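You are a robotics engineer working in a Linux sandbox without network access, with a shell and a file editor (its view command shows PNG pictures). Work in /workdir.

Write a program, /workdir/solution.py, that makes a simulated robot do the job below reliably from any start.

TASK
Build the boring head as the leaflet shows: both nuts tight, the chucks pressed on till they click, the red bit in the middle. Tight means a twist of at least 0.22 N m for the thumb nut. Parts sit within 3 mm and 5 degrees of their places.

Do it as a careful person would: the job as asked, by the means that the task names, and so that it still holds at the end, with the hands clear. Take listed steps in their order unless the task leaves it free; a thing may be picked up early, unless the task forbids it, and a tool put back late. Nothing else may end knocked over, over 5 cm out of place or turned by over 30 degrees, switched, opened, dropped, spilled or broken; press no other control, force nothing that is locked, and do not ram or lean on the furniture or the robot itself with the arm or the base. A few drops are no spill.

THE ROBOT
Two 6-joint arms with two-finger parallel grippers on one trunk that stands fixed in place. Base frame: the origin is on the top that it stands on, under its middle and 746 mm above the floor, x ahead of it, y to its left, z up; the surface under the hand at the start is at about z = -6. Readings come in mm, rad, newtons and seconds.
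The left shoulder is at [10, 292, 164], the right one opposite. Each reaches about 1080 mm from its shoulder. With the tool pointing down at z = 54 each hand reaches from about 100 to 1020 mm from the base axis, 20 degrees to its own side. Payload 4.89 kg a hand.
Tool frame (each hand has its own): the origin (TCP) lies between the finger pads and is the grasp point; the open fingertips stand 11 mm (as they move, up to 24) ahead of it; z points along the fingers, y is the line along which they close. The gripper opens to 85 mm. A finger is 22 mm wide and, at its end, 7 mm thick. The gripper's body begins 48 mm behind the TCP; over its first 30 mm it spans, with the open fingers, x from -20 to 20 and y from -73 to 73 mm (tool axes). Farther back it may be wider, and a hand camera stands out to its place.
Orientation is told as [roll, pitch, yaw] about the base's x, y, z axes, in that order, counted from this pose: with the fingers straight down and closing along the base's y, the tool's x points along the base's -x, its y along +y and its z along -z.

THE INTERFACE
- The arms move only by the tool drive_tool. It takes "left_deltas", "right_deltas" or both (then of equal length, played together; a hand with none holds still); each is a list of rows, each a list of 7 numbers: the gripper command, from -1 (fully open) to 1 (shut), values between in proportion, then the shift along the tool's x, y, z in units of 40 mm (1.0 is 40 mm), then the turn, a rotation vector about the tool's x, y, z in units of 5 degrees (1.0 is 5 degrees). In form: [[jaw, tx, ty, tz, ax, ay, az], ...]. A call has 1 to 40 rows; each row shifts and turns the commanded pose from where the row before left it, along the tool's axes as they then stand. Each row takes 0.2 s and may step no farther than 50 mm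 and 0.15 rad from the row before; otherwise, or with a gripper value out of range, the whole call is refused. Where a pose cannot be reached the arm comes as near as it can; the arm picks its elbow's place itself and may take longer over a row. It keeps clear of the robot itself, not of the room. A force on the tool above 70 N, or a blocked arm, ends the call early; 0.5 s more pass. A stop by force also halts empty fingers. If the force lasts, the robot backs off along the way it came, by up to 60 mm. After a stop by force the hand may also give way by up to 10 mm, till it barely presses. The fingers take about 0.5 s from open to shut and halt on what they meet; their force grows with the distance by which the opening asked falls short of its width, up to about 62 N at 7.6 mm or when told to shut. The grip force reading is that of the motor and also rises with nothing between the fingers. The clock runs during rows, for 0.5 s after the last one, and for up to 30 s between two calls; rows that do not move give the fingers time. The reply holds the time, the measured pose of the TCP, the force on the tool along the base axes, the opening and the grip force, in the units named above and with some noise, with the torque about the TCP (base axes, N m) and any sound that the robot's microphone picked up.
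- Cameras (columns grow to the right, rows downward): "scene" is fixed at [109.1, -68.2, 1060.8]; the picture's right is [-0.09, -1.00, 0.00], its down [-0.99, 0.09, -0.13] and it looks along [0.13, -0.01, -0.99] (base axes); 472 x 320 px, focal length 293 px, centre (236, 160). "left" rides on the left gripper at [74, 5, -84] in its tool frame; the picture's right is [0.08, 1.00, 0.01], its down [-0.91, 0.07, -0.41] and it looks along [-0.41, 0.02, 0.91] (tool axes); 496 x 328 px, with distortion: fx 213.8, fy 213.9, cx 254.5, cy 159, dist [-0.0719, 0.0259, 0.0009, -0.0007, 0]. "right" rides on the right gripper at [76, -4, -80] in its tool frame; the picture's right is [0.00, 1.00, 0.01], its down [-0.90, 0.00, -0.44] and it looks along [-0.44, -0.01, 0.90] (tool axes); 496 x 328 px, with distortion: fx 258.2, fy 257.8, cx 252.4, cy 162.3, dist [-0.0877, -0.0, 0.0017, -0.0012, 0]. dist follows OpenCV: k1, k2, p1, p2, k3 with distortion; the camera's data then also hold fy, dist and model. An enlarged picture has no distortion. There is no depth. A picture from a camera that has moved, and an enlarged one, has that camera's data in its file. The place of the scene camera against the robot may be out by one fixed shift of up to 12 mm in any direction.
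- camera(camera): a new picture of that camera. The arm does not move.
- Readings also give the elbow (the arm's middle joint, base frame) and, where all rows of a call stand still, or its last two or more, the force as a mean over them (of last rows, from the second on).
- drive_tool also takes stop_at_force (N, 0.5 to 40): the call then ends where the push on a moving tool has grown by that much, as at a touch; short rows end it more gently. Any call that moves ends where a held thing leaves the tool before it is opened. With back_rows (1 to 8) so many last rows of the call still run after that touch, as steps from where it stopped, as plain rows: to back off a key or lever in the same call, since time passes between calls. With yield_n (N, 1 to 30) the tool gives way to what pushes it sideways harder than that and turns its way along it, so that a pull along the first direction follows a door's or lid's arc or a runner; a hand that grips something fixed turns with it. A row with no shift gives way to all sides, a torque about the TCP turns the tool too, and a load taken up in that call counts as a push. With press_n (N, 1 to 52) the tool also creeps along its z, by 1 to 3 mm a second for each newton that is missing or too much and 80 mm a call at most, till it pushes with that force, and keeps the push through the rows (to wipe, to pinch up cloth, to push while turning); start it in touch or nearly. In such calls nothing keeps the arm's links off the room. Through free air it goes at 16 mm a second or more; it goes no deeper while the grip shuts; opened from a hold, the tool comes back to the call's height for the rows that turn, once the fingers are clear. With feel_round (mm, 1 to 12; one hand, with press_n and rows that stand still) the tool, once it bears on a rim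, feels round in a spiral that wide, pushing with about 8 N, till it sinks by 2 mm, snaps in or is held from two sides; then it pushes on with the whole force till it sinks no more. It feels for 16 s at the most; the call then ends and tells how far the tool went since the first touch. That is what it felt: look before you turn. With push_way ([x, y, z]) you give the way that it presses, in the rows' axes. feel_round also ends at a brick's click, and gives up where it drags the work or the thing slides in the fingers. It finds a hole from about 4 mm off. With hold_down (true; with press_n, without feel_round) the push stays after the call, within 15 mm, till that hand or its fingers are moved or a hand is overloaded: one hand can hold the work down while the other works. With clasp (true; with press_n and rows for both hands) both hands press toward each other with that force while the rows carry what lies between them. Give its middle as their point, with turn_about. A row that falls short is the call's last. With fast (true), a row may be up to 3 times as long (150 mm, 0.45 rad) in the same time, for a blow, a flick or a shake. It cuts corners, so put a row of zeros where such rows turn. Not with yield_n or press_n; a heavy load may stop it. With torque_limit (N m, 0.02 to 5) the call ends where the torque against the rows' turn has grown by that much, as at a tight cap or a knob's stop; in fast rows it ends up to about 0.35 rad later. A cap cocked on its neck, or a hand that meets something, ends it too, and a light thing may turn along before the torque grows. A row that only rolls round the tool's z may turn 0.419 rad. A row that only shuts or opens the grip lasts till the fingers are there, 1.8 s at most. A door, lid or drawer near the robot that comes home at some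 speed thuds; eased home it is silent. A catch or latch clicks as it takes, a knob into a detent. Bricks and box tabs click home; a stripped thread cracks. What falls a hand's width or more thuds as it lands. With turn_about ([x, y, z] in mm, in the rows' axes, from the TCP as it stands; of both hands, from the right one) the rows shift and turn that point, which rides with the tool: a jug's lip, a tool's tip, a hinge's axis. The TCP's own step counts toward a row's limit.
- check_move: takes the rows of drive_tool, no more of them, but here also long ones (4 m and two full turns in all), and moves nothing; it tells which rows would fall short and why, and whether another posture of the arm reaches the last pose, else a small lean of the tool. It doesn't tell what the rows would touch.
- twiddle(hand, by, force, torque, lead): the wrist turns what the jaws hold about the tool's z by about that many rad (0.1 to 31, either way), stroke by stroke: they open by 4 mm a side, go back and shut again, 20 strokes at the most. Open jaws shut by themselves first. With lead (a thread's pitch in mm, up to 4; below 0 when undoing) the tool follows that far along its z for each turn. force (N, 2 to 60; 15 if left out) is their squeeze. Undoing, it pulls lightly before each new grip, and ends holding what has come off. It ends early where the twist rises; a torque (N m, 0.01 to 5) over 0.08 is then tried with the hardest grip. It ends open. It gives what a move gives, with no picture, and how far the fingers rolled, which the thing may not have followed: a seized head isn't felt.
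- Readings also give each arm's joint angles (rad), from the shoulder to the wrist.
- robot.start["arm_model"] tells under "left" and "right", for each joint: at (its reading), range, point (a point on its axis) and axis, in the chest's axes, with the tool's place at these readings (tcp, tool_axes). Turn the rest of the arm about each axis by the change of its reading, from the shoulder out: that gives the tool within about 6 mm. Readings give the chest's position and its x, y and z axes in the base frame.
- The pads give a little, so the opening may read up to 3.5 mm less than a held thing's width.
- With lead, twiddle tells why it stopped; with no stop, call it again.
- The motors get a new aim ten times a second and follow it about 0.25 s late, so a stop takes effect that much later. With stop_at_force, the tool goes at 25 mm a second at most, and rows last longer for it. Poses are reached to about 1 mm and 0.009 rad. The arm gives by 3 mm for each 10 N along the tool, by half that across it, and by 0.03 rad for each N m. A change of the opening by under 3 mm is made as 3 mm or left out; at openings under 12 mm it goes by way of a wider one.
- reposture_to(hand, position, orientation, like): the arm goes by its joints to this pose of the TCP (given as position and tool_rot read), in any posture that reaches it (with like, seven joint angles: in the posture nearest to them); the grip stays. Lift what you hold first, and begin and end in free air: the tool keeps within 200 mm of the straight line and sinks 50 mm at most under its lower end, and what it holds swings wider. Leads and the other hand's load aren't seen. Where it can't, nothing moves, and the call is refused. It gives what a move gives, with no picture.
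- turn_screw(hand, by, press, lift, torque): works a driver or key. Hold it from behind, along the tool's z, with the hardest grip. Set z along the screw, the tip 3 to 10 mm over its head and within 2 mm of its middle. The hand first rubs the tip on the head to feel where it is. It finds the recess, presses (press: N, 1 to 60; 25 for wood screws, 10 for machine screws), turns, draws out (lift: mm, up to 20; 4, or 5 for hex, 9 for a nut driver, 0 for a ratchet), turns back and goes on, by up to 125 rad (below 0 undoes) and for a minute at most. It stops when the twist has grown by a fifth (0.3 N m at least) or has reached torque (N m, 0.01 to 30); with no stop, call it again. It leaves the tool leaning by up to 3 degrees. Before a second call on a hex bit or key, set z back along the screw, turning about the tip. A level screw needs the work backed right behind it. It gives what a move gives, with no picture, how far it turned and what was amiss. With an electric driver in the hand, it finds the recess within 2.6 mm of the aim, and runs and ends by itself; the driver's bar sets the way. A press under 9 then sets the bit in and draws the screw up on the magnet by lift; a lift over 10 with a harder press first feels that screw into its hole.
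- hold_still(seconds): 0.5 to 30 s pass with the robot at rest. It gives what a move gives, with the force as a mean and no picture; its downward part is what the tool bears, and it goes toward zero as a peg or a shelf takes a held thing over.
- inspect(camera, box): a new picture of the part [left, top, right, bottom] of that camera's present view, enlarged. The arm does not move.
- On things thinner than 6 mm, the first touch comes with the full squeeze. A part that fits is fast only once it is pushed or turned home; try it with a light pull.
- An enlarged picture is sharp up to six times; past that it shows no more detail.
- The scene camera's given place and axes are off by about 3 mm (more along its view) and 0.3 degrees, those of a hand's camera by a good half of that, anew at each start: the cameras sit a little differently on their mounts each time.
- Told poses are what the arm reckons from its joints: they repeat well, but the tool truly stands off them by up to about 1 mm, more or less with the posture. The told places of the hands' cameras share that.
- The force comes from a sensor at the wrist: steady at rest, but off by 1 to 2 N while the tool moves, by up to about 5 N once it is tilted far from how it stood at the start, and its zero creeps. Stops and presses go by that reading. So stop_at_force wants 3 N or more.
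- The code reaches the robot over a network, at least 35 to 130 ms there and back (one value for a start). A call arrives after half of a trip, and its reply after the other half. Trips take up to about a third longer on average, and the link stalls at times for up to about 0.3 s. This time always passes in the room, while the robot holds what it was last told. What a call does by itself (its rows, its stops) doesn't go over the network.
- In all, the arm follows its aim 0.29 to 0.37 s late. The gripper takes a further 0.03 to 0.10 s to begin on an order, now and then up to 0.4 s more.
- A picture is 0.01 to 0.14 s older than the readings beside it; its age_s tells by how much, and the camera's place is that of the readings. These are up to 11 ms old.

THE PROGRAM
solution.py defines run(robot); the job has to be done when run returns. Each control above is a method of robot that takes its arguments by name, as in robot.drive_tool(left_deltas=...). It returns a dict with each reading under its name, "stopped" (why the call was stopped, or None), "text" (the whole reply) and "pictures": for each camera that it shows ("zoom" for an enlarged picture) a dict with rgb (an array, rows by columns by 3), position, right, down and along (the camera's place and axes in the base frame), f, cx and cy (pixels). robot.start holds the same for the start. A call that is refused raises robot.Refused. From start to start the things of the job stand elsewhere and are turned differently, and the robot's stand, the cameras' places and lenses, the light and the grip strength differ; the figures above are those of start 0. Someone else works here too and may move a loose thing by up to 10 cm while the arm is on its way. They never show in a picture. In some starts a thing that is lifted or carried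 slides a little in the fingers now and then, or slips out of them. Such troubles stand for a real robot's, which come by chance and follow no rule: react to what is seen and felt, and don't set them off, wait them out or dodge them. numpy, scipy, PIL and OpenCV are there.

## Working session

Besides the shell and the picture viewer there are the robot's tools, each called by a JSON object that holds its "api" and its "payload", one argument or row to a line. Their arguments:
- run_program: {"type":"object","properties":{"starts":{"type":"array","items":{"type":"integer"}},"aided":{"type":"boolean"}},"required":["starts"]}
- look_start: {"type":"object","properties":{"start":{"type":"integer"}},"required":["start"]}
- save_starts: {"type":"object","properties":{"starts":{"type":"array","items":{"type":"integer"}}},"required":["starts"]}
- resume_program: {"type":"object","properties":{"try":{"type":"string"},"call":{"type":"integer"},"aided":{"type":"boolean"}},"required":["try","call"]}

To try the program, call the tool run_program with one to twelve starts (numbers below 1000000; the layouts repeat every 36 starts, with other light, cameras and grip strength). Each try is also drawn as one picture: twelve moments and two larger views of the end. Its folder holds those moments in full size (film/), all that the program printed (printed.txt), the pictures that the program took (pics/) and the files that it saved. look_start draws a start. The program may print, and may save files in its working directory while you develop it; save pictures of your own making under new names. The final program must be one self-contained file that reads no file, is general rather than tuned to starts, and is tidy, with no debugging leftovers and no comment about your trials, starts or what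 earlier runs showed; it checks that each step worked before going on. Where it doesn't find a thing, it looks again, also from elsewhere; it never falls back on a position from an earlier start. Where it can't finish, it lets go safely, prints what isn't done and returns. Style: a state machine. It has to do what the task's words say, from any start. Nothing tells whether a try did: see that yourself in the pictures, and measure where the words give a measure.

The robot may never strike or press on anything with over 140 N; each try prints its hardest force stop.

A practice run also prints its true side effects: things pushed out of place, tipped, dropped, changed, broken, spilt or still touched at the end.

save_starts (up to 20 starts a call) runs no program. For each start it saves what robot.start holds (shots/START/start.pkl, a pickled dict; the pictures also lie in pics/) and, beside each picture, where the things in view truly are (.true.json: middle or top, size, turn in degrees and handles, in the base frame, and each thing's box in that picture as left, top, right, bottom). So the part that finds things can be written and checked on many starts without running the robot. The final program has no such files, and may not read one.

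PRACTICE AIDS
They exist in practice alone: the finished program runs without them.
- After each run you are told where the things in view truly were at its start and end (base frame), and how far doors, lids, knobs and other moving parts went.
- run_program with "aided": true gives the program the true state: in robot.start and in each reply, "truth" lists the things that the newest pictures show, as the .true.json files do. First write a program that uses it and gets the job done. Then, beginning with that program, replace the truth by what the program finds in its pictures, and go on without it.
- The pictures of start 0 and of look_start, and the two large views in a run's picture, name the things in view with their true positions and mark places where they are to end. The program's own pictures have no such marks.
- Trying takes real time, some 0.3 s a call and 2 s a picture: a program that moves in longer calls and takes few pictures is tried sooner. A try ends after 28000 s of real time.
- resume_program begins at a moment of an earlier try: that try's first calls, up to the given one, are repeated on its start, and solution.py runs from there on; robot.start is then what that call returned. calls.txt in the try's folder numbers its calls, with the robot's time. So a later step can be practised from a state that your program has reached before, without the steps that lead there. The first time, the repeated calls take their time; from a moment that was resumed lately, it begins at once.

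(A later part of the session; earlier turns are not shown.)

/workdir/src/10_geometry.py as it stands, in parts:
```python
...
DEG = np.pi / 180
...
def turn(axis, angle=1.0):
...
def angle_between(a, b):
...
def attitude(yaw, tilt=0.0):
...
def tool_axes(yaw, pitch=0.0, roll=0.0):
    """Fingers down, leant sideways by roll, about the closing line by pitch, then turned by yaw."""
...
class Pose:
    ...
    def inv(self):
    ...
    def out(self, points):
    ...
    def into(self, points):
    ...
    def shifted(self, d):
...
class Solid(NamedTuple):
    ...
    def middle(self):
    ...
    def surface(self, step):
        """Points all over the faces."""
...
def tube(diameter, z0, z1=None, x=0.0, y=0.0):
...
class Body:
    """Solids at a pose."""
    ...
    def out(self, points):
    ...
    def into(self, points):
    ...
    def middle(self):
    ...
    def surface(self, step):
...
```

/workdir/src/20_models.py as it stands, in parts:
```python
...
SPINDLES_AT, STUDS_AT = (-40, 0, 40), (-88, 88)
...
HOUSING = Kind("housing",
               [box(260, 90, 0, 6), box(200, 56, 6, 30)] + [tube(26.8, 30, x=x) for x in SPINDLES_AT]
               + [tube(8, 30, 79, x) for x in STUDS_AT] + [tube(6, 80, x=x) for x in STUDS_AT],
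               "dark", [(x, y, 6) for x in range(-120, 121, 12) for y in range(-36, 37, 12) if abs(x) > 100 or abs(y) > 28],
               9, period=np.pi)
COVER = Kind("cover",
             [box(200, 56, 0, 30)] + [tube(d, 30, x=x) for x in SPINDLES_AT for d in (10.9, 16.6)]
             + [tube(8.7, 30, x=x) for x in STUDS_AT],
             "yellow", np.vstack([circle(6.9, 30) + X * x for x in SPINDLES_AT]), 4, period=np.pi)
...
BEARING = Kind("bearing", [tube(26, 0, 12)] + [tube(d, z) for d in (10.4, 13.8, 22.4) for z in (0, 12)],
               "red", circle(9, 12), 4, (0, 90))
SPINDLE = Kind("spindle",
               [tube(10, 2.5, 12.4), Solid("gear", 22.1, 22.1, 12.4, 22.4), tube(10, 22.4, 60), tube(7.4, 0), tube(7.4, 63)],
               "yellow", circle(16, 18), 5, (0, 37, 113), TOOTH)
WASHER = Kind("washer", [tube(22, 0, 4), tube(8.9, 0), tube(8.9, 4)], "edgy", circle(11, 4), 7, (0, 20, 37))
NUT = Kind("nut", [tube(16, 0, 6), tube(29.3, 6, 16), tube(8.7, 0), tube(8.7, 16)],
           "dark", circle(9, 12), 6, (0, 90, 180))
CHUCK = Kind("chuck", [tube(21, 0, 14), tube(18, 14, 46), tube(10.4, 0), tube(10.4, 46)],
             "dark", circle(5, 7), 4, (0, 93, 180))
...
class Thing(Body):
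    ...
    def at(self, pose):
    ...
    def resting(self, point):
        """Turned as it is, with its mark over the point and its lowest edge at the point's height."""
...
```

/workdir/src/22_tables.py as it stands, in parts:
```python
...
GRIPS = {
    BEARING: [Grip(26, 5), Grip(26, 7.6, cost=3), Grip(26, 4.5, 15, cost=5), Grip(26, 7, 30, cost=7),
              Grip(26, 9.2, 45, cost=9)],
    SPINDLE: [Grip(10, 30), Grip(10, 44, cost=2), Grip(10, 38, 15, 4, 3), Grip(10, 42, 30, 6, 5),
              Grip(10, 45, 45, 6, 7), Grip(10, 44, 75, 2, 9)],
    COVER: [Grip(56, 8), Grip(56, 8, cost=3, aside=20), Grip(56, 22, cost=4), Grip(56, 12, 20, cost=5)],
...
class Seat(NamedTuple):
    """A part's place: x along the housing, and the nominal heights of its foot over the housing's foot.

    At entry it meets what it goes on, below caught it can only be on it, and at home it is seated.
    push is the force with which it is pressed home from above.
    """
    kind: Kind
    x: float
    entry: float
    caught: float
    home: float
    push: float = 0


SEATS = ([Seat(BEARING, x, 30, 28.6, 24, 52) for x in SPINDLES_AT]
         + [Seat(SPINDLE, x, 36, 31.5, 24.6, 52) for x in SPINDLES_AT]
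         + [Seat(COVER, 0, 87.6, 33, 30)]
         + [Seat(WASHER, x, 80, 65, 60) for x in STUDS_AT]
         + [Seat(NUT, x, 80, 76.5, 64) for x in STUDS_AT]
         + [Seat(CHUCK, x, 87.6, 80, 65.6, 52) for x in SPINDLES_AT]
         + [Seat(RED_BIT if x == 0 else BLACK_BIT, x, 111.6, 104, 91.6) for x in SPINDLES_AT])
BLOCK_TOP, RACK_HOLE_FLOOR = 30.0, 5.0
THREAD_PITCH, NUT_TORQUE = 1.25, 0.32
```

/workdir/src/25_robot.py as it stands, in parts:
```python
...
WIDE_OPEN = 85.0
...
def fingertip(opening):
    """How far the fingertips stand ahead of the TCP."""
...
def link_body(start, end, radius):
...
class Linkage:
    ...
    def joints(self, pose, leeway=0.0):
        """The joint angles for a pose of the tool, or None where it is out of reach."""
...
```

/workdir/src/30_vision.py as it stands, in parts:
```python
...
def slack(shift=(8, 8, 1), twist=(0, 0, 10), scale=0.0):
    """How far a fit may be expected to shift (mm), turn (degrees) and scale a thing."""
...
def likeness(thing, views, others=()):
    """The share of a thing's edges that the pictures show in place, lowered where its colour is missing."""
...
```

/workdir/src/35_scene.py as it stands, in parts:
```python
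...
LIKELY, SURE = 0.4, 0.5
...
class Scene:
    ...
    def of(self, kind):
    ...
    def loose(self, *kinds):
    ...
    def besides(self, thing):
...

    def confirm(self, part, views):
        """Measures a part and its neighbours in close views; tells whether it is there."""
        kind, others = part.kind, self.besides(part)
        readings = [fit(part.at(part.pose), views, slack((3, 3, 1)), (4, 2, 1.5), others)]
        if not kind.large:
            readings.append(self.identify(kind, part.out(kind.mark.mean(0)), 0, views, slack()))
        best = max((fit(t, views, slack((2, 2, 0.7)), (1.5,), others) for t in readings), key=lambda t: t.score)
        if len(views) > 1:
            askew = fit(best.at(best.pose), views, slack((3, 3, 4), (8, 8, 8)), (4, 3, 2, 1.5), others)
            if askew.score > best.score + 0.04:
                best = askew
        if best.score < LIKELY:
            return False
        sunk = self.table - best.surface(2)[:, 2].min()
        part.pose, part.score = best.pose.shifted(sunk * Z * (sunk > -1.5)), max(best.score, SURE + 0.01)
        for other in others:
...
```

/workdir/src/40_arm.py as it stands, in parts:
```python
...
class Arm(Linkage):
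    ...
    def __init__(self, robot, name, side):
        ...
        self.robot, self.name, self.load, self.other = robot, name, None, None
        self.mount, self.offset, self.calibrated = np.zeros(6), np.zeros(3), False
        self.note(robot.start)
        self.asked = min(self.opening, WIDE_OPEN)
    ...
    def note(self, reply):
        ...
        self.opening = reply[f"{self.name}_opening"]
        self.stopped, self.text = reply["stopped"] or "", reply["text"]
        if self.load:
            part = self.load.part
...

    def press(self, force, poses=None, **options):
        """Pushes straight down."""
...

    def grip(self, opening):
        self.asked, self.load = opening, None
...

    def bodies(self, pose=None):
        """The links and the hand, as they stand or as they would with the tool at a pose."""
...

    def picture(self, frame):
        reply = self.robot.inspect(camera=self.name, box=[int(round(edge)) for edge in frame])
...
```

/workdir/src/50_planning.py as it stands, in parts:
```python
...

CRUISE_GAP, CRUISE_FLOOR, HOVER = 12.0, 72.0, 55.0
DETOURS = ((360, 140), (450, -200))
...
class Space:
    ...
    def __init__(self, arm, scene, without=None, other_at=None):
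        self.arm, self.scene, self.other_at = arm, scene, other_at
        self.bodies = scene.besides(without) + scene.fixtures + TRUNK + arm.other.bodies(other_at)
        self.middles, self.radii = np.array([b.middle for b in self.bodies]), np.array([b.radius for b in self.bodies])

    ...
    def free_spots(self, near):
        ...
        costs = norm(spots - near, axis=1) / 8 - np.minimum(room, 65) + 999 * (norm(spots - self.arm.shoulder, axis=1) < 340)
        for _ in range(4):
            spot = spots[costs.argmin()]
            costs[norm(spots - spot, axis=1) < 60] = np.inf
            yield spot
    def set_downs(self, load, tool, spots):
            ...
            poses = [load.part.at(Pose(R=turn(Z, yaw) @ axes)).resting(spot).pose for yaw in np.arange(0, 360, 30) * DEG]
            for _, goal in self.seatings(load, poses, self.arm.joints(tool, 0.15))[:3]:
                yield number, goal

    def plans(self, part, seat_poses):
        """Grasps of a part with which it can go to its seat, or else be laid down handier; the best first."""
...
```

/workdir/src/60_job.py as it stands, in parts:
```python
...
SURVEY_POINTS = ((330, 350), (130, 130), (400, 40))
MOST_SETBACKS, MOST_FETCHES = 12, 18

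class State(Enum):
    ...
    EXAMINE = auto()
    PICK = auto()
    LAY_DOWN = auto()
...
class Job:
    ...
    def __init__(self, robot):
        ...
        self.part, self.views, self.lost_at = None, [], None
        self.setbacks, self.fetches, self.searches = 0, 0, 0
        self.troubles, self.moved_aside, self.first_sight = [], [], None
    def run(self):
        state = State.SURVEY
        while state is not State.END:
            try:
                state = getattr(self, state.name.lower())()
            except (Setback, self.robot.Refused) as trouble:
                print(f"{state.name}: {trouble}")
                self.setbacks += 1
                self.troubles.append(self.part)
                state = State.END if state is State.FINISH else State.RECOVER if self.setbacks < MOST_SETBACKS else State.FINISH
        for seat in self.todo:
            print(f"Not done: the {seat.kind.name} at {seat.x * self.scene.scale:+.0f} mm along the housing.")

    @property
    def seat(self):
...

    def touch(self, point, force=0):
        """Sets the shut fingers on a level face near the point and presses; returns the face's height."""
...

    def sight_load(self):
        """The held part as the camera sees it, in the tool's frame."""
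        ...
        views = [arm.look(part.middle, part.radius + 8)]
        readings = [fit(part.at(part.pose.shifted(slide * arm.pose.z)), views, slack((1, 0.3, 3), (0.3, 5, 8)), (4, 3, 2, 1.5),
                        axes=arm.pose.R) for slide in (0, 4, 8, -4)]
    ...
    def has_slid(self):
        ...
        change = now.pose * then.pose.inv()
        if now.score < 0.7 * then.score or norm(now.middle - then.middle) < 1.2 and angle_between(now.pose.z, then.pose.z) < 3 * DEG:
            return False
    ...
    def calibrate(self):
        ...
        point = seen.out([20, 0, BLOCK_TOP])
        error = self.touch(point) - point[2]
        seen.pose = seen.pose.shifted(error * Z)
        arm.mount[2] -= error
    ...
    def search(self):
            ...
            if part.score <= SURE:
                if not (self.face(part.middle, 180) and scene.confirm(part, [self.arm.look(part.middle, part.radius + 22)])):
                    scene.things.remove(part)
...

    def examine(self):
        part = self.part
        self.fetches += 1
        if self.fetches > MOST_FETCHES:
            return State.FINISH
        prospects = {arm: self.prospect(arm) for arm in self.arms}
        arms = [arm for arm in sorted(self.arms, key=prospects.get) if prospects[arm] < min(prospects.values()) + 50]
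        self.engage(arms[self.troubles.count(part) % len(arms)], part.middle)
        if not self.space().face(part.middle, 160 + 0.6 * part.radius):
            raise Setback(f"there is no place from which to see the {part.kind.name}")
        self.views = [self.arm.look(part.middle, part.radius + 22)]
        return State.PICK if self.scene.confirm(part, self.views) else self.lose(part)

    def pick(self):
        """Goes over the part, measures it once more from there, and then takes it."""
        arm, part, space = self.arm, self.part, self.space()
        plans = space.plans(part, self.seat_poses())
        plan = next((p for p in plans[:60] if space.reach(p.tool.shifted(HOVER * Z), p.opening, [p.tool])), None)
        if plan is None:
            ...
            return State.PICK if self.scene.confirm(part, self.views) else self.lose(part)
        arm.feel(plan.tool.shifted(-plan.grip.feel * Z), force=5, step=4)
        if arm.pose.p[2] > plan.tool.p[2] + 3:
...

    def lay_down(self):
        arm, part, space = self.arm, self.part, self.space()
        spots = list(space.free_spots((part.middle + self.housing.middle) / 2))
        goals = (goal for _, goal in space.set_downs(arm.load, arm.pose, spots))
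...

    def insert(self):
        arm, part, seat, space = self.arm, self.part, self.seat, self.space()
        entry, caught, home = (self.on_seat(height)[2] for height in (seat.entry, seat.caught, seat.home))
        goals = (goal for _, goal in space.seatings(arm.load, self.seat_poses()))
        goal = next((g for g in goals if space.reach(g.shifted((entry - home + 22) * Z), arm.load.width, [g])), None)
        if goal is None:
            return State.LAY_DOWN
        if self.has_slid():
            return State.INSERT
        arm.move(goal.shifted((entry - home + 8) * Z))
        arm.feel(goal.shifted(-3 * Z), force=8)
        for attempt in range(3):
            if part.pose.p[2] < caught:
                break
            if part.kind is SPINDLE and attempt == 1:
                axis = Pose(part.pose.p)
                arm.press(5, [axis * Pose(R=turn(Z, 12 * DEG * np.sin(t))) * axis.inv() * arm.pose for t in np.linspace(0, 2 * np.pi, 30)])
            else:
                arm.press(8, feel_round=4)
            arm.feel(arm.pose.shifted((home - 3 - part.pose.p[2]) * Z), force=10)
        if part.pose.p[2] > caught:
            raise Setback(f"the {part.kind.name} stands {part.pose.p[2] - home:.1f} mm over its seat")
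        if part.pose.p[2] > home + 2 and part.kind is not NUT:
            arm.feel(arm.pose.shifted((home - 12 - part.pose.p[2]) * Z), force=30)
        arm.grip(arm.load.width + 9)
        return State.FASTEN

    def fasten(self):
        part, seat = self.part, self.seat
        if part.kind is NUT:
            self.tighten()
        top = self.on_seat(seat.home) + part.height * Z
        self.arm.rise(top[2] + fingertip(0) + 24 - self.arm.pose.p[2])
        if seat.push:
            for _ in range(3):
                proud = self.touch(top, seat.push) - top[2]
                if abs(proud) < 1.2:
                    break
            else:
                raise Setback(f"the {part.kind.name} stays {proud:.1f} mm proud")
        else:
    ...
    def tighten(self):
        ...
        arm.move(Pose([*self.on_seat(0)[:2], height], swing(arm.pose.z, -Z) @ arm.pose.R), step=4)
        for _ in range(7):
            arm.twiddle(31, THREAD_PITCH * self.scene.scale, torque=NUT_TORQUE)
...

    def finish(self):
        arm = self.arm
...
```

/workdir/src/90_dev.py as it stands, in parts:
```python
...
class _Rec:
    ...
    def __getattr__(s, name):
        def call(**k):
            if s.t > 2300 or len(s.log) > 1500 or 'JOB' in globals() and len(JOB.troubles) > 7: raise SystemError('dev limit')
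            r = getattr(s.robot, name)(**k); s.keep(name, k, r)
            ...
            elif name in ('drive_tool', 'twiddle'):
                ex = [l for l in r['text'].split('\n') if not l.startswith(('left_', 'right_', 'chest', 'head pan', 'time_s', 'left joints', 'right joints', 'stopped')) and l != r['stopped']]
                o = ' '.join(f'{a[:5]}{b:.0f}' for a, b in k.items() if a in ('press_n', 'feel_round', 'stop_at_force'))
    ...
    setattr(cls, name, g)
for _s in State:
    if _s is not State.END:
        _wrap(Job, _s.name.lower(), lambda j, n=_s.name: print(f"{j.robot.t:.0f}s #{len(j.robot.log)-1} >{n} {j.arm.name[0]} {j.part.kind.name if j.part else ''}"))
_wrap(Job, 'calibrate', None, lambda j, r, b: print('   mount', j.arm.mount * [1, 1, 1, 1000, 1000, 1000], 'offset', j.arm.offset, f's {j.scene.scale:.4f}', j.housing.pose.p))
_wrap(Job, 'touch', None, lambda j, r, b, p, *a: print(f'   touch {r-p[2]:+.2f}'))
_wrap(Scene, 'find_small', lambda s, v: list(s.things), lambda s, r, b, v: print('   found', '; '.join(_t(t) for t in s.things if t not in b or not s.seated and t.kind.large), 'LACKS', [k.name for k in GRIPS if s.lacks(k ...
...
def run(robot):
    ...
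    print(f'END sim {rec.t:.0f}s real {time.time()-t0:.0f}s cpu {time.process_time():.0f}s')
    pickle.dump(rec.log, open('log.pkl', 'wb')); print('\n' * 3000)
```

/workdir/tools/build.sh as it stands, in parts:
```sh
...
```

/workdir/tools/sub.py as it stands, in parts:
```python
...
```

View /workdir/out/a.png

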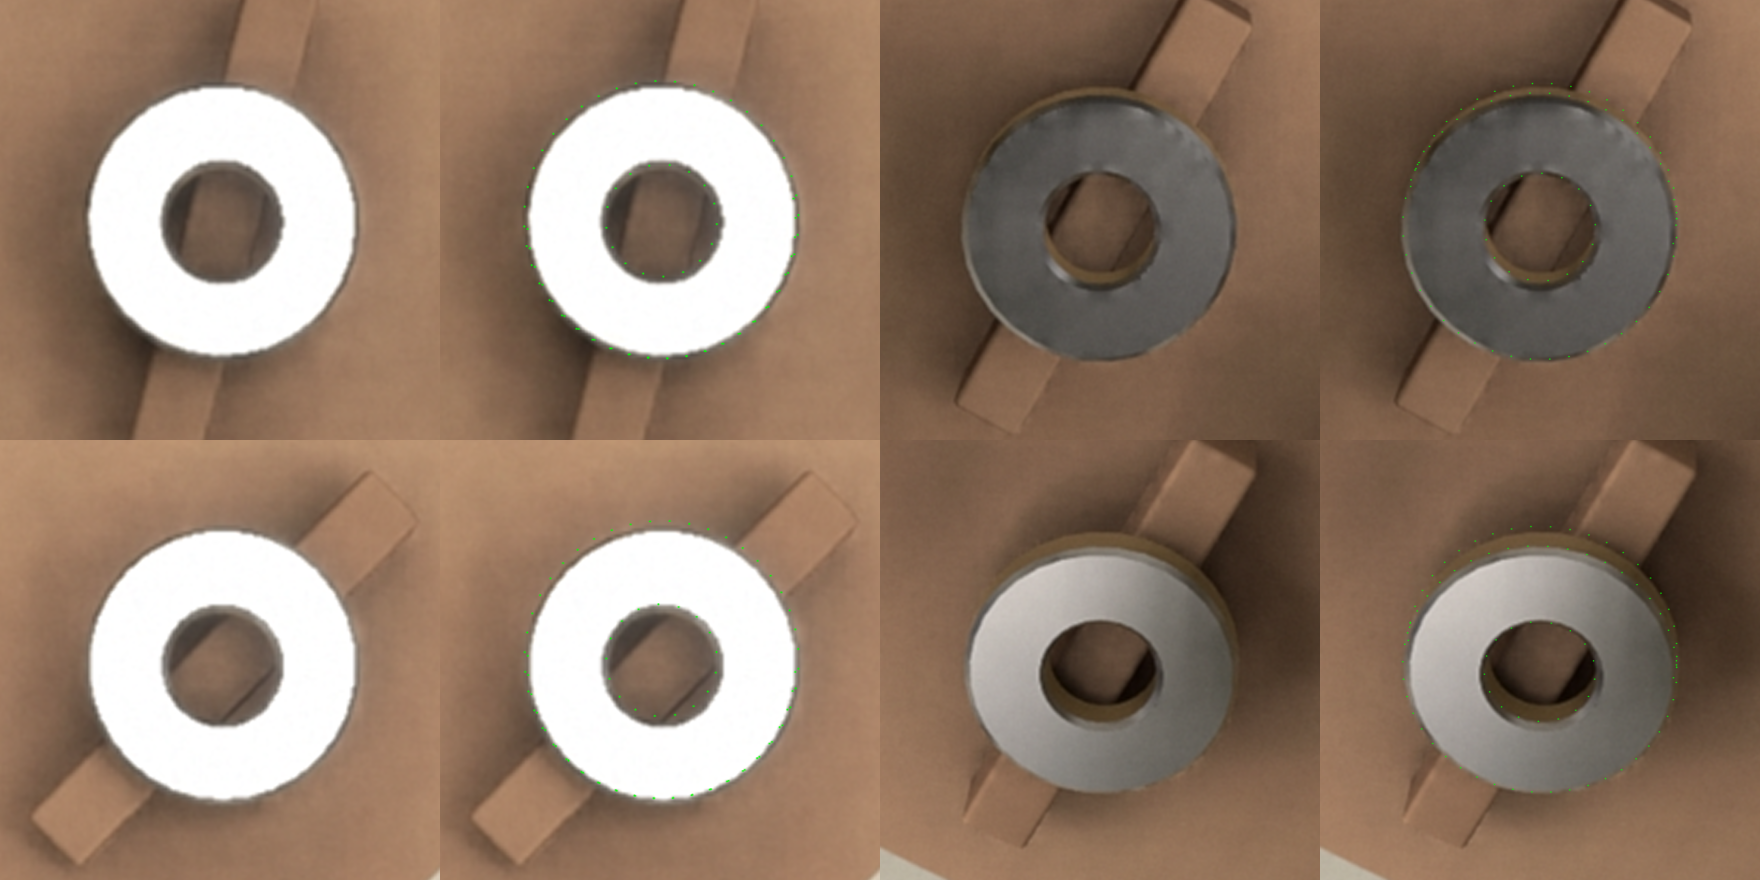

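```bash
cd /workdir && cat > /tmp/e.py <<'E'
exec(open('/workdir/tools/sub.py').read())
sub('20_models.py','[tube(22, 0, 4), tube(8.9, 0), tube(8.9, 4)]','[tube(21.5, 0.2, 3.8), tube(8.9, 0), tube(8.9, 4)]')
sub('22_tables.py',('    At entry it meets',None),'''    At entry it meets what it goes on, below caught it can only be on it, and at home it is seated.
    A push fit has a face, that far over its foot, on which it is pressed home.
    """
    kind: Kind
    x: float
    entry: float
    caught: float
    home: float
    face: float = 0


SEATS = ([Seat(BEARING, x, 30, 28.6, 24, 12) for x in SPINDLES_AT]
         + [Seat(SPINDLE, x, 36, 33.6, 24.6, 22.4) for x in SPINDLES_AT]
         + [Seat(COVER, 0, 87.6, 33, 30)]
         + [Seat(WASHER, x, 80, 64, 60) for x in STUDS_AT]
         + [Seat(NUT, x, 80, 76, 64) for x in STUDS_AT]
         + [Seat(CHUCK, x, 87.6, 74, 65.6, 46) for x in SPINDLES_AT]
         + [Seat(RED_BIT if x == 0 else BLACK_BIT, x, 111.6, 98, 91.6) for x in SPINDLES_AT])
BLOCK_TOP, RACK_HOLE_FLOOR = 30.0, 4.5
THREAD_PITCH, NUT_TORQUE, FIRM_PUSH = 1.25, 0.32, 52


''')
sub('35_scene.py',('    def confirm(','        sunk = '),'''    def confirm(self, part, views):
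        """Measures a part and its neighbours in close views; tells whether the last view still shows it."""
        kind, others = part.kind, self.besides(part)
        readings = [fit(part.at(part.pose), views, slack((3, 3, len(views))), (4, 3, 2), others)]
        if not kind.large:
            readings.append(self.identify(kind, part.out(kind.mark.mean(0)), 0, views, slack()))
        readings = [fit(t, views, slack((2, 2, 0.7)), (1.5,), others) for t in readings]
        best = max(readings, key=lambda t: t.score + 0.02 * (t.pose.tilt < DEG))
        if len(views) > 1:
            askew = fit(best.at(best.pose), views, slack((3, 3, 4), (8, 8, 8)), (4, 3, 2, 1.5), others)
            if askew.score > best.score + 0.04:
                best = askew
        if best.score < LIKELY or likeness(best, views[-1:], others) < 0.25:
            return False
''')
sub('40_arm.py','''        self.stopped, self.text = reply["stopped"] or "", reply["text"]
''','''        self.stopped = reply["stopped"] or ""
        self.clicked |= "heard: snap" in reply["text"]
''','''        self.mount, self.offset, self.calibrated = np.zeros(6), np.zeros(3), False
''','''        self.mount, self.offset, self.calibrated, self.clicked = np.zeros(6), np.zeros(3), False, False
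''',('    def press(','    def grip('),'''    def press(self, force, poses=None, feel_round=0):
        """Pushes straight down; the hand gives way to the sides, or else feels around for a hole."""
        options = {"feel_round": feel_round} if feel_round else {"yield_n": 2}
        self.drive(poses or 12 * [self.pose], press_n=force, push_way=(-Z @ self.pose.R).tolist(), **options)

''',('    def bodies(','    def picture('),'''    def bodies(self, pose=None, margin=0):
        """The links and the hand, as they stand or as they would with the tool at a pose."""
        links = self.links(self.joints(pose) if pose else self.q)
        hand = Body(pose or self.pose, self.hand(round(self.opening)))
        return [link_body(start, end, radius + margin) for start, end, radius in links] + [hand]

''')
sub('50_planning.py','arm.other.bodies(other_at)\n','arm.other.bodies(other_at, ARM_GAP)\n',
'CRUISE_GAP, CRUISE_FLOOR, HOVER = 12.0, 72.0, 55.0','CRUISE_GAP, ARM_GAP, CRUISE_FLOOR, HOVER = 12.0, 12.0, 72.0, 55.0',
('            for _, goal in self.seatings(load, poses','    def plans('),'''            goals = (goal for _, goal in self.seatings(load, poses, self.arm.joints(tool, 0.15)))
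            for goal in islice((goal for goal in goals if self.is_handy(load.part.at(goal * load.hold))), 3):
                yield number, goal

    def is_handy(self, part):
        """Whether there is ample room for the best grip that a part allows as it lies."""
        for grip in GRIPS[part.kind]:
            tools = [tool for tool in self.grasps(part, grip) if abs(tool.R[2, 1]) < 0.1]
            if tools:
                turns = [Pose(part.middle, turn(Z, angle)) * Pose(-part.middle) for angle in (-15 * DEG, 15 * DEG)]
                return any(all(self.gaps((t * tool).shifted(10 * Z), grip.width + 14).min() > 6 for t in turns) for tool in tools)
        return False

''')
sub('60_job.py','MOST_SETBACKS, MOST_FETCHES = 12, 18','MOST_SETBACKS, MOST_STEPS = 12, 160',
'''        self.setbacks, self.fetches, self.searches = 0, 0, 0''','''        self.setbacks, self.steps, self.searches = 0, 0, 0''',
('        state = State.SURVEY\n','        for seat in self.todo:'),'''        state = State.SURVEY
        while state is not State.END:
            self.steps += 1
            if self.steps > MOST_STEPS or self.setbacks > MOST_SETBACKS:
                state = State.FINISH
            try:
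                state = getattr(self, state.name.lower())()
            except (Setback, self.robot.Refused) as trouble:
                print(f"{state.name}: {trouble}")
                self.setbacks += 1
                self.troubles.append(self.part)
                state = State.END if state is State.FINISH else State.RECOVER
''',
('    def touch(','    def sight_load('),'''    def come_over(self, point, height, opening):
        """Brings the upright fingers over a point; returns the tool's pose for their tips at the point."""
        arm, space = self.arm, self.space()
        tools = [Pose(point + fingertip(opening) * Z, tool_axes(arm.pose.yaw + yaw)) for yaw in np.arange(0, 360, 15) * DEG]
        tools.sort(key=lambda tool: space.effort(tool) + space.crowding(tool.shifted(12 * Z), opening, 1))
        tool = next((t for t in tools[:6] if space.reach(t.shifted(height * Z), opening or arm.asked, [t])), None)
        if tool is None:
            raise Setback("there is no way to the housing")
        return tool

    def touch(self, point, force=0, shaft=0):
        """Sets the shut fingers on a level face near the point and presses; returns how far over the point it lies.

        Where a shaft of some length stands on the face, the fingers come open and hold it straight.
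        """
        arm, opening = self.arm, 28 if shaft else 0
        tool = self.come_over(point, shaft + 24, opening)
        arm.grip(opening)
        if not arm.feel(tool.shifted(-7 * Z), step=3):
            raise Setback("the fingers felt nothing where a face was expected")
        if force:
            arm.grip(0)
            arm.press(force)
        height = arm.pose.p[2] - tool.p[2]
        arm.grip(opening)
        arm.rise(shaft + HOVER)
        return height

    def study(self, part):
        """Close pictures of a part from two sides."""
        views, distance = [], 160 + 0.6 * part.radius
        while len(views) < 2 and self.space().face(part.middle, distance, views[0].camera.p if views else None):
            views.append(self.arm.look(part.middle, part.radius + 22))
        if not views:
            raise Setback(f"there is no place from which to see the {part.kind.name}")
        return views

    def is_on_seat(self, part, height):
        """Whether the part stands upright on the seat's axis, with its foot under the height."""
        x, y, z = part.pose.p - self.on_seat(height)
        return part.kind is self.seat.kind and np.hypot(x, y) < 2.5 and z < 0 and part.pose.tilt < 6 * DEG

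''',
'slack((1, 0.3, 3), (0.3, 5, 8)), (4, 3, 2, 1.5),','slack((0.15, 0.3, 3), (0.3, 5, 8), 0.01), (4, 3, 2, 1.5),',
'norm(now.middle - then.middle) < 1.2 and angle_between(now.pose.z, then.pose.z) < 3 * DEG','norm(now.middle - then.middle) < 1.5 and angle_between(now.pose.z, then.pose.z) < 4 * DEG',
'''                if not (self.face(part.middle, 180) and scene.confirm(part, [self.arm.look(part.middle, part.radius + 22)])):''',
'''                if not (self.face(part.middle, 180) and scene.confirm(part, self.study(part))):''',
('    def examine(','    def pick('),'''    def examine(self):
        """Chooses the arm for the part and measures it closely; a part that is on its seat already stays there."""
        part, troubles = self.part, self.troubles.count(self.part)
        prospects = {arm: self.prospect(arm) for arm in self.arms}
        arms = [arm for arm in sorted(self.arms, key=prospects.get) if prospects[arm] < min(prospects.values()) + 50]
        self.engage(arms[troubles % len(arms)], part.middle)
        self.views, self.arm.clicked = self.study(part), False
        if not self.scene.confirm(part, self.views):
            return self.lose(part)
        return State.FASTEN if self.is_on_seat(part, self.seat.caught) and (troubles % 3 or part.kind is NUT) else State.PICK

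    def approach(self):
        """Goes over the part and measures it once more from there."""
        self.hover()
        self.views.append(self.arm.look(self.part.middle, self.part.radius + 12))
        return State.PICK if self.scene.confirm(self.part, self.views) else self.lose(self.part)

'''.replace('else State.PICK\n\n    def approach','else State.APPROACH\n\n    def approach'),
('    def pick(','        arm.feel(plan.tool'),'''    def pick(self):
        """Takes the part, checks its width between the fingers and lifts it."""
        arm, part, plan = self.arm, self.part, self.hover()
''',
'''    def sight_load(self):''','''    def hover(self):
        """Brings the open hand over the best grasp of the part that it can get to, and returns that plan."""
        space = self.space()
        for plan in space.plans(self.part, self.seat_poses())[:60]:
            if space.reach(plan.tool.shifted(HOVER * Z), plan.opening, [plan.tool]):
                return plan
        raise Setback(f"the {self.arm.name} hand has no way to take the {self.part.kind.name}")

    def sight_load(self):''',
'    PICK = auto()','    APPROACH = auto()\n    PICK = auto()',
'''    def lay_down(self):
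''','''    def lay_down(self):
        """Sets the held part on a free spot, so that it can be taken again in a better way."""
''',
('    def insert(','    def finish('),'''    def insert(self):
        """Lowers the held part onto its seat by touch, and lets go once it is caught there."""
        arm, part, seat, space = self.arm, self.part, self.seat, self.space()
        entry, caught, home = (self.on_seat(height)[2] for height in (seat.entry, seat.caught, seat.home))
        goals = (goal for _, goal in space.seatings(arm.load, self.seat_poses()))
        goal = next((g for g in goals if space.reach(g.shifted((entry - home + 22) * Z), arm.load.width, [g])), None)
        if goal is None:
            return State.LAY_DOWN
        if self.has_slid():
            return State.INSERT
        arm.move(goal.shifted((entry - home + 8) * Z))
        arm.feel(goal.shifted(-3 * Z), force=7)
        for search in (0, 3, 5):
            if part.pose.p[2] > caught and search:
                arm.press(8, feel_round=search)
            if part.pose.p[2] > caught:
                self.wiggle()
                arm.feel(arm.pose.shifted((home - 3 - part.pose.p[2]) * Z), force=10)
        if part.pose.p[2] > caught:
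            raise Setback(f"the {part.kind.name} stands {part.pose.p[2] - home:.1f} mm over its seat")
        if part.pose.p[2] > home + 1.2 and part.kind not in (NUT, WASHER):
            arm.press(22)
        arm.grip(arm.load.width + 9)
        arm.rise(part.pose.p[2] + part.height + fingertip(0) + 24 - arm.pose.p[2])
        return State.FASTEN

    def wiggle(self):
        """Turns the held part to and fro about its axis under a light push."""
        axis, angles = Pose(self.part.pose.p), np.sin(np.linspace(0, 2 * np.pi, 24)) * (0.5 if self.part.kind.large else 10) * DEG
        self.arm.press(10, [axis * Pose(R=turn(Z, angle)) * axis.inv() * self.arm.pose for angle in angles])

    def fasten(self):
        """Screws a nut down, or presses a push fit till it has clicked or is felt to be home."""
        part, seat = self.part, self.seat
        if part.kind is NUT:
            self.tighten()
        elif seat.face and not (part.kind is CHUCK and self.arm.clicked):
            face, shaft = self.on_seat(seat.home + seat.face), round(part.height - seat.face * part.scale)
            if not any(abs(self.touch(face, FIRM_PUSH, shaft)) < limit for limit in (0.8, 1.2, 1.8)):
                raise Setback(f"the {part.kind.name} does not go home")
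        return State.CHECK

    def tighten(self):
        """Turns the nut till it has borne the full twist twice running, down on its washer."""
        arm, nut, grip, lead = self.arm, self.part, GRIPS[NUT][0], THREAD_PITCH * self.scene.scale
        rim = self.on_seat(self.housing.into(nut.pose.p)[2] + grip.height + 1)
        arm.feel(self.come_over(rim, 24, grip.width + 12), step=4)
        down, borne = self.on_seat(self.seat.home + grip.height + 4)[2] + fingertip(grip.width), 0
        for _ in range(9):
            arm.twiddle(3 if borne else 31, 0.01 if borne else lead, torque=NUT_TORQUE)
            borne = borne + 1 if "rose to the torque" in arm.stopped else 0
            if borne == 2 and arm.pose.p[2] < down:
                return
            if borne == 2:
                arm.twiddle(-4, -lead)
                borne = 0
        raise Setback("the nut does not come tight")

    def check(self):
        """Looks whether the part is at home: from where the hand is, and in doubt from two more sides."""
        arm, part, scene = self.arm, self.part, self.scene
        home = part.at(Pose(self.on_seat(self.seat.home), attitude(part.pose.yaw)))
        arm.rise(max(0, home.pose.p[2] + part.height + fingertip(0) + HOVER - arm.pose.p[2]))
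        arm.grip(max(arm.asked, 60))
        views = [arm.look(home.middle, part.radius + 12)]
        seen = fit(home.at(home.pose), views, slack((0.5, 0.5, 2)), (4, 2, 1.5), scene.besides(part))
        if seen.score < SURE or norm(seen.middle - home.middle) > 2:
            seen = fit(seen, self.study(home), slack((2, 2, 3)), (4, 3, 2, 1.5), scene.besides(part))
        if seen.score < LIKELY or norm(seen.middle - home.middle) > 2.8:
            raise Setback(f"the {part.kind.name} is not seen in its place")
        part.pose, part.score = Pose(home.pose.p, seen.pose.R), 1.0
        scene.seated.append(part)
        print(f"The {part.kind.name} at {self.todo.pop(0).x * scene.scale:+.0f} mm is seated.")
        self.setbacks = self.steps = 0
        return State.CHOOSE

    def recover(self):
        """Frees the hand and lifts it; a part that is still held is tried once more and then laid down."""
        arm, part = self.arm, self.part
        if not arm.load:
            arm.grip(min(WIDE_OPEN, arm.opening + 10))
        arm.rise(np.clip(self.scene.table + 230 - arm.pose.p[2], 0, 80))
        if arm.load:
            return State.INSERT if self.setbacks % 2 else State.LAY_DOWN
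        if part in self.scene.loose(*GRIPS):
            self.let_fall(part)
        if all(arm.calibrated for arm in self.arms):
            return State.CHOOSE
        return State.CALIBRATE if self.scene.of(HOUSING) else State.SURVEY

    def let_fall(self, part):
        """Supposes a part that was last known in the air to have dropped onto its seat or onto what lies below."""
        seat, ground = self.seat, self.scene.ground(part.middle[None])[0]
        if self.is_on_seat(part, seat.entry + 100):
            part.pose = Pose(self.on_seat(max(seat.home, seat.caught - 4)), part.pose.R)
        elif part.surface(8)[:, 2].min() > ground + 10:
            part.pose = part.resting(np.r_[part.middle[:2], ground]).pose

''',
'''        error = self.touch(point) - point[2]
''','''        error = self.touch(point)
''')
sub('90_dev.py',"print(f'   touch {r-p[2]:+.2f}')","print(f'   touch {r:+.2f}')",
"'left joints', 'right joints', 'stopped'))","'left joints', 'right joints', 'stopped', 'stops so far'))",
"s.t > 2300 or len(s.log) > 1500 or 'JOB' in globals() and len(JOB.troubles) > 7","s.t > 2300 or len(s.log) > 1800 or 'JOB' in globals() and (len(JOB.troubles) > 9 or JOB.steps > 70)",
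"""        _wrap(Job, _s.name.lower(), lambda j, n=_s.name: print(f"{j.robot.t:.0f}s #{len(j.robot.log)-1} >{n} {j.arm.name[0]} {j.part.kind.name if j.part else ''}"))""",
"""        _wrap(Job, _s.name.lower(), lambda j, n=_s.name: (_SC.append((len(j.robot.log)-1, n, len(j.todo), [(t.kind.name, t.pose.p, t.pose.R, t.scale, t.score, t in j.scene.seated, t is j.part) for t in j.scene.things])), n != 'CHOOSE' and print(f"{j.robot.t:.0f}s #{len(j.robot.log)-1} >{n} {j.arm.name[0]} {j.part.kind.name if j.part else ''}")))""",
"for _s in State:","_SC = []\nfor _s in State:",
"pickle.dump(rec.log, open('log.pkl', 'wb'));","pickle.dump(rec.log, open('log.pkl', 'wb')); pickle.dump(_SC, open('scenes.pkl', 'wb'));")
E
python3 /tmp/e.py && sh tools/build.sh && export OMP_NUM_THREADS=1 OPENBLAS_NUM_THREADS=1 && (timeout 500 python3 tools/mock.py 4 7 8 > out/m1.txt 2>&1 & timeout 500 python3 tools/mock.py 15 19 17 > out/m2.txt 2>&1; wait); cat out/m1.txt out/m2.txt | cut -c1-200; df -h /workdir | tail -1; du -sh runs
```

```text
1713 solution.py
== 4
chuck 0.90 [ 115. -177.    3.] t93 right face True 1.3+1.2+0.0s rows 18 plans 8 (39.2, (46, 23, 90, 7), 63, False, 0.05) [380. 518. 404.]
== 7
bearing 0.90 [ 106. -232.    3.] t0 right face True 0.1+1.0+0.0s rows 74 plans 36 (17.1, (26, 4.5, 15, 0), 41, False, 0.0) [380. 518. 404.]
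chuck 0.90 [ 127. -123.    7.] t93 right face True 0.1+4.2+0.0s rows 29 plans 0 None [380. 518. 404.]
chuck 0.90 [ 127. -123.    7.] t93 left face True 0.1+2.1+0.0s rows 56 plans 0 None [ 379. -316.  404.]
chuck 0.90 [ 292. -172.    7.] t93 right face True 0.1+0.3+0.0s rows 54 plans 0 None [380. 518. 404.]
chuck 0.90 [ 292. -172.    7.] t93 left face True 0.1+0.4+0.0s rows 52 plans 0 None [ 393. -379.  404.]
== 8
nut 0.90 [193. 375.  -0.] t0 left face True 0.2+0.4+0.0s rows 50 plans 9 (7.6, (29.3, 8, 30, 0), 44, True, 0.0) [ 393. -379.  404.]
== 15
chuck 0.90 [ 103. -257.    9.] t93 right face True 0.0+0.8+0.0s rows 15 plans 2 (40.1, (46, 23, 90, 1.5), 59, False, 0.05) [380. 518. 404.]
chuck 0.90 [ 182. -424.    9.] t93 right face True 0.1+0.1+0.0s rows 12 plans 0 None [380. 518. 404.]
chuck 0.90 [ 182. -424.    9.] t93 left face False 3.5+0.4+0.0s rows 18 plans 0 None [ 379. -316.  404.]
== 19
bearing 0.90 [ 155. -336.   -1.] t0 right face True 0.1+0.4+0.0s rows 43 plans 6 (19.1, (26, 7, 30, 0), 39, False, 0.0) [380. 518. 404.]
nut 0.90 [ 215. -357.    1.] t0 right face True 0.1+0.3+0.0s rows 12 plans 11 (7.7, (29.3, 8, 30, 0), 43, True, 0.0) [380. 518. 404.]
chuck 0.90 [ 71. -84.   3.] t93 right face True 0.2+0.9+0.0s rows 38 plans 1 (52.8, (18, 32, 135, -1), 32, False, 0.0) [380. 518. 404.]
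== 17
chuck 0.90 [ 212. -127.    3.] t93 right face True 0.0+1.7+0.0s rows 17 plans 3 (40.0, (46, 23, 90, 1.5), 62, False, -0.05) [380. 518. 404.]
chuck 0.90 [ 371. -366.    3.] t93 right face True 0.0+0.8+0.0s rows 13 plans 8 (39.8, (18, 30, 90, 2.2), 33, False, 0.26) [380. 518. 404.]
/dev/vda        252G  2.4G   79G   3% /
936M	runs
```

```bash
cd /workdir && cat > /tmp/e.py <<'E'
exec(open('/workdir/tools/sub.py').read())
sub('60_job.py','28 if shaft else 0','24 if shaft else 0')
sub('50_planning.py','for _ in range(4):','for _ in range(7):','norm(spots - spot, axis=1) < 60]','norm(spots - spot, axis=1) < 100]')
E
python3 /tmp/e.py && sh tools/build.sh && export OMP_NUM_THREADS=1 OPENBLAS_NUM_THREADS=1 && timeout 500 python3 tools/mock.py 7 | cut -c1-200
```

```text
1713 solution.py
== 7
bearing 0.90 [ 106. -232.    3.] t0 right face True 0.1+1.1+0.0s rows 74 plans 36 (17.1, (26, 4.5, 15, 0), 41, False, 0.0) [380. 518. 404.]
chuck 0.90 [ 292. -172.    7.] t93 right face True 0.1+0.5+0.0s rows 25 plans 0 None [380. 518. 404.]
chuck 0.90 [ 292. -172.    7.] t93 left face True 0.2+0.5+0.0s rows 52 plans 0 None [ 393. -379.  404.]
```

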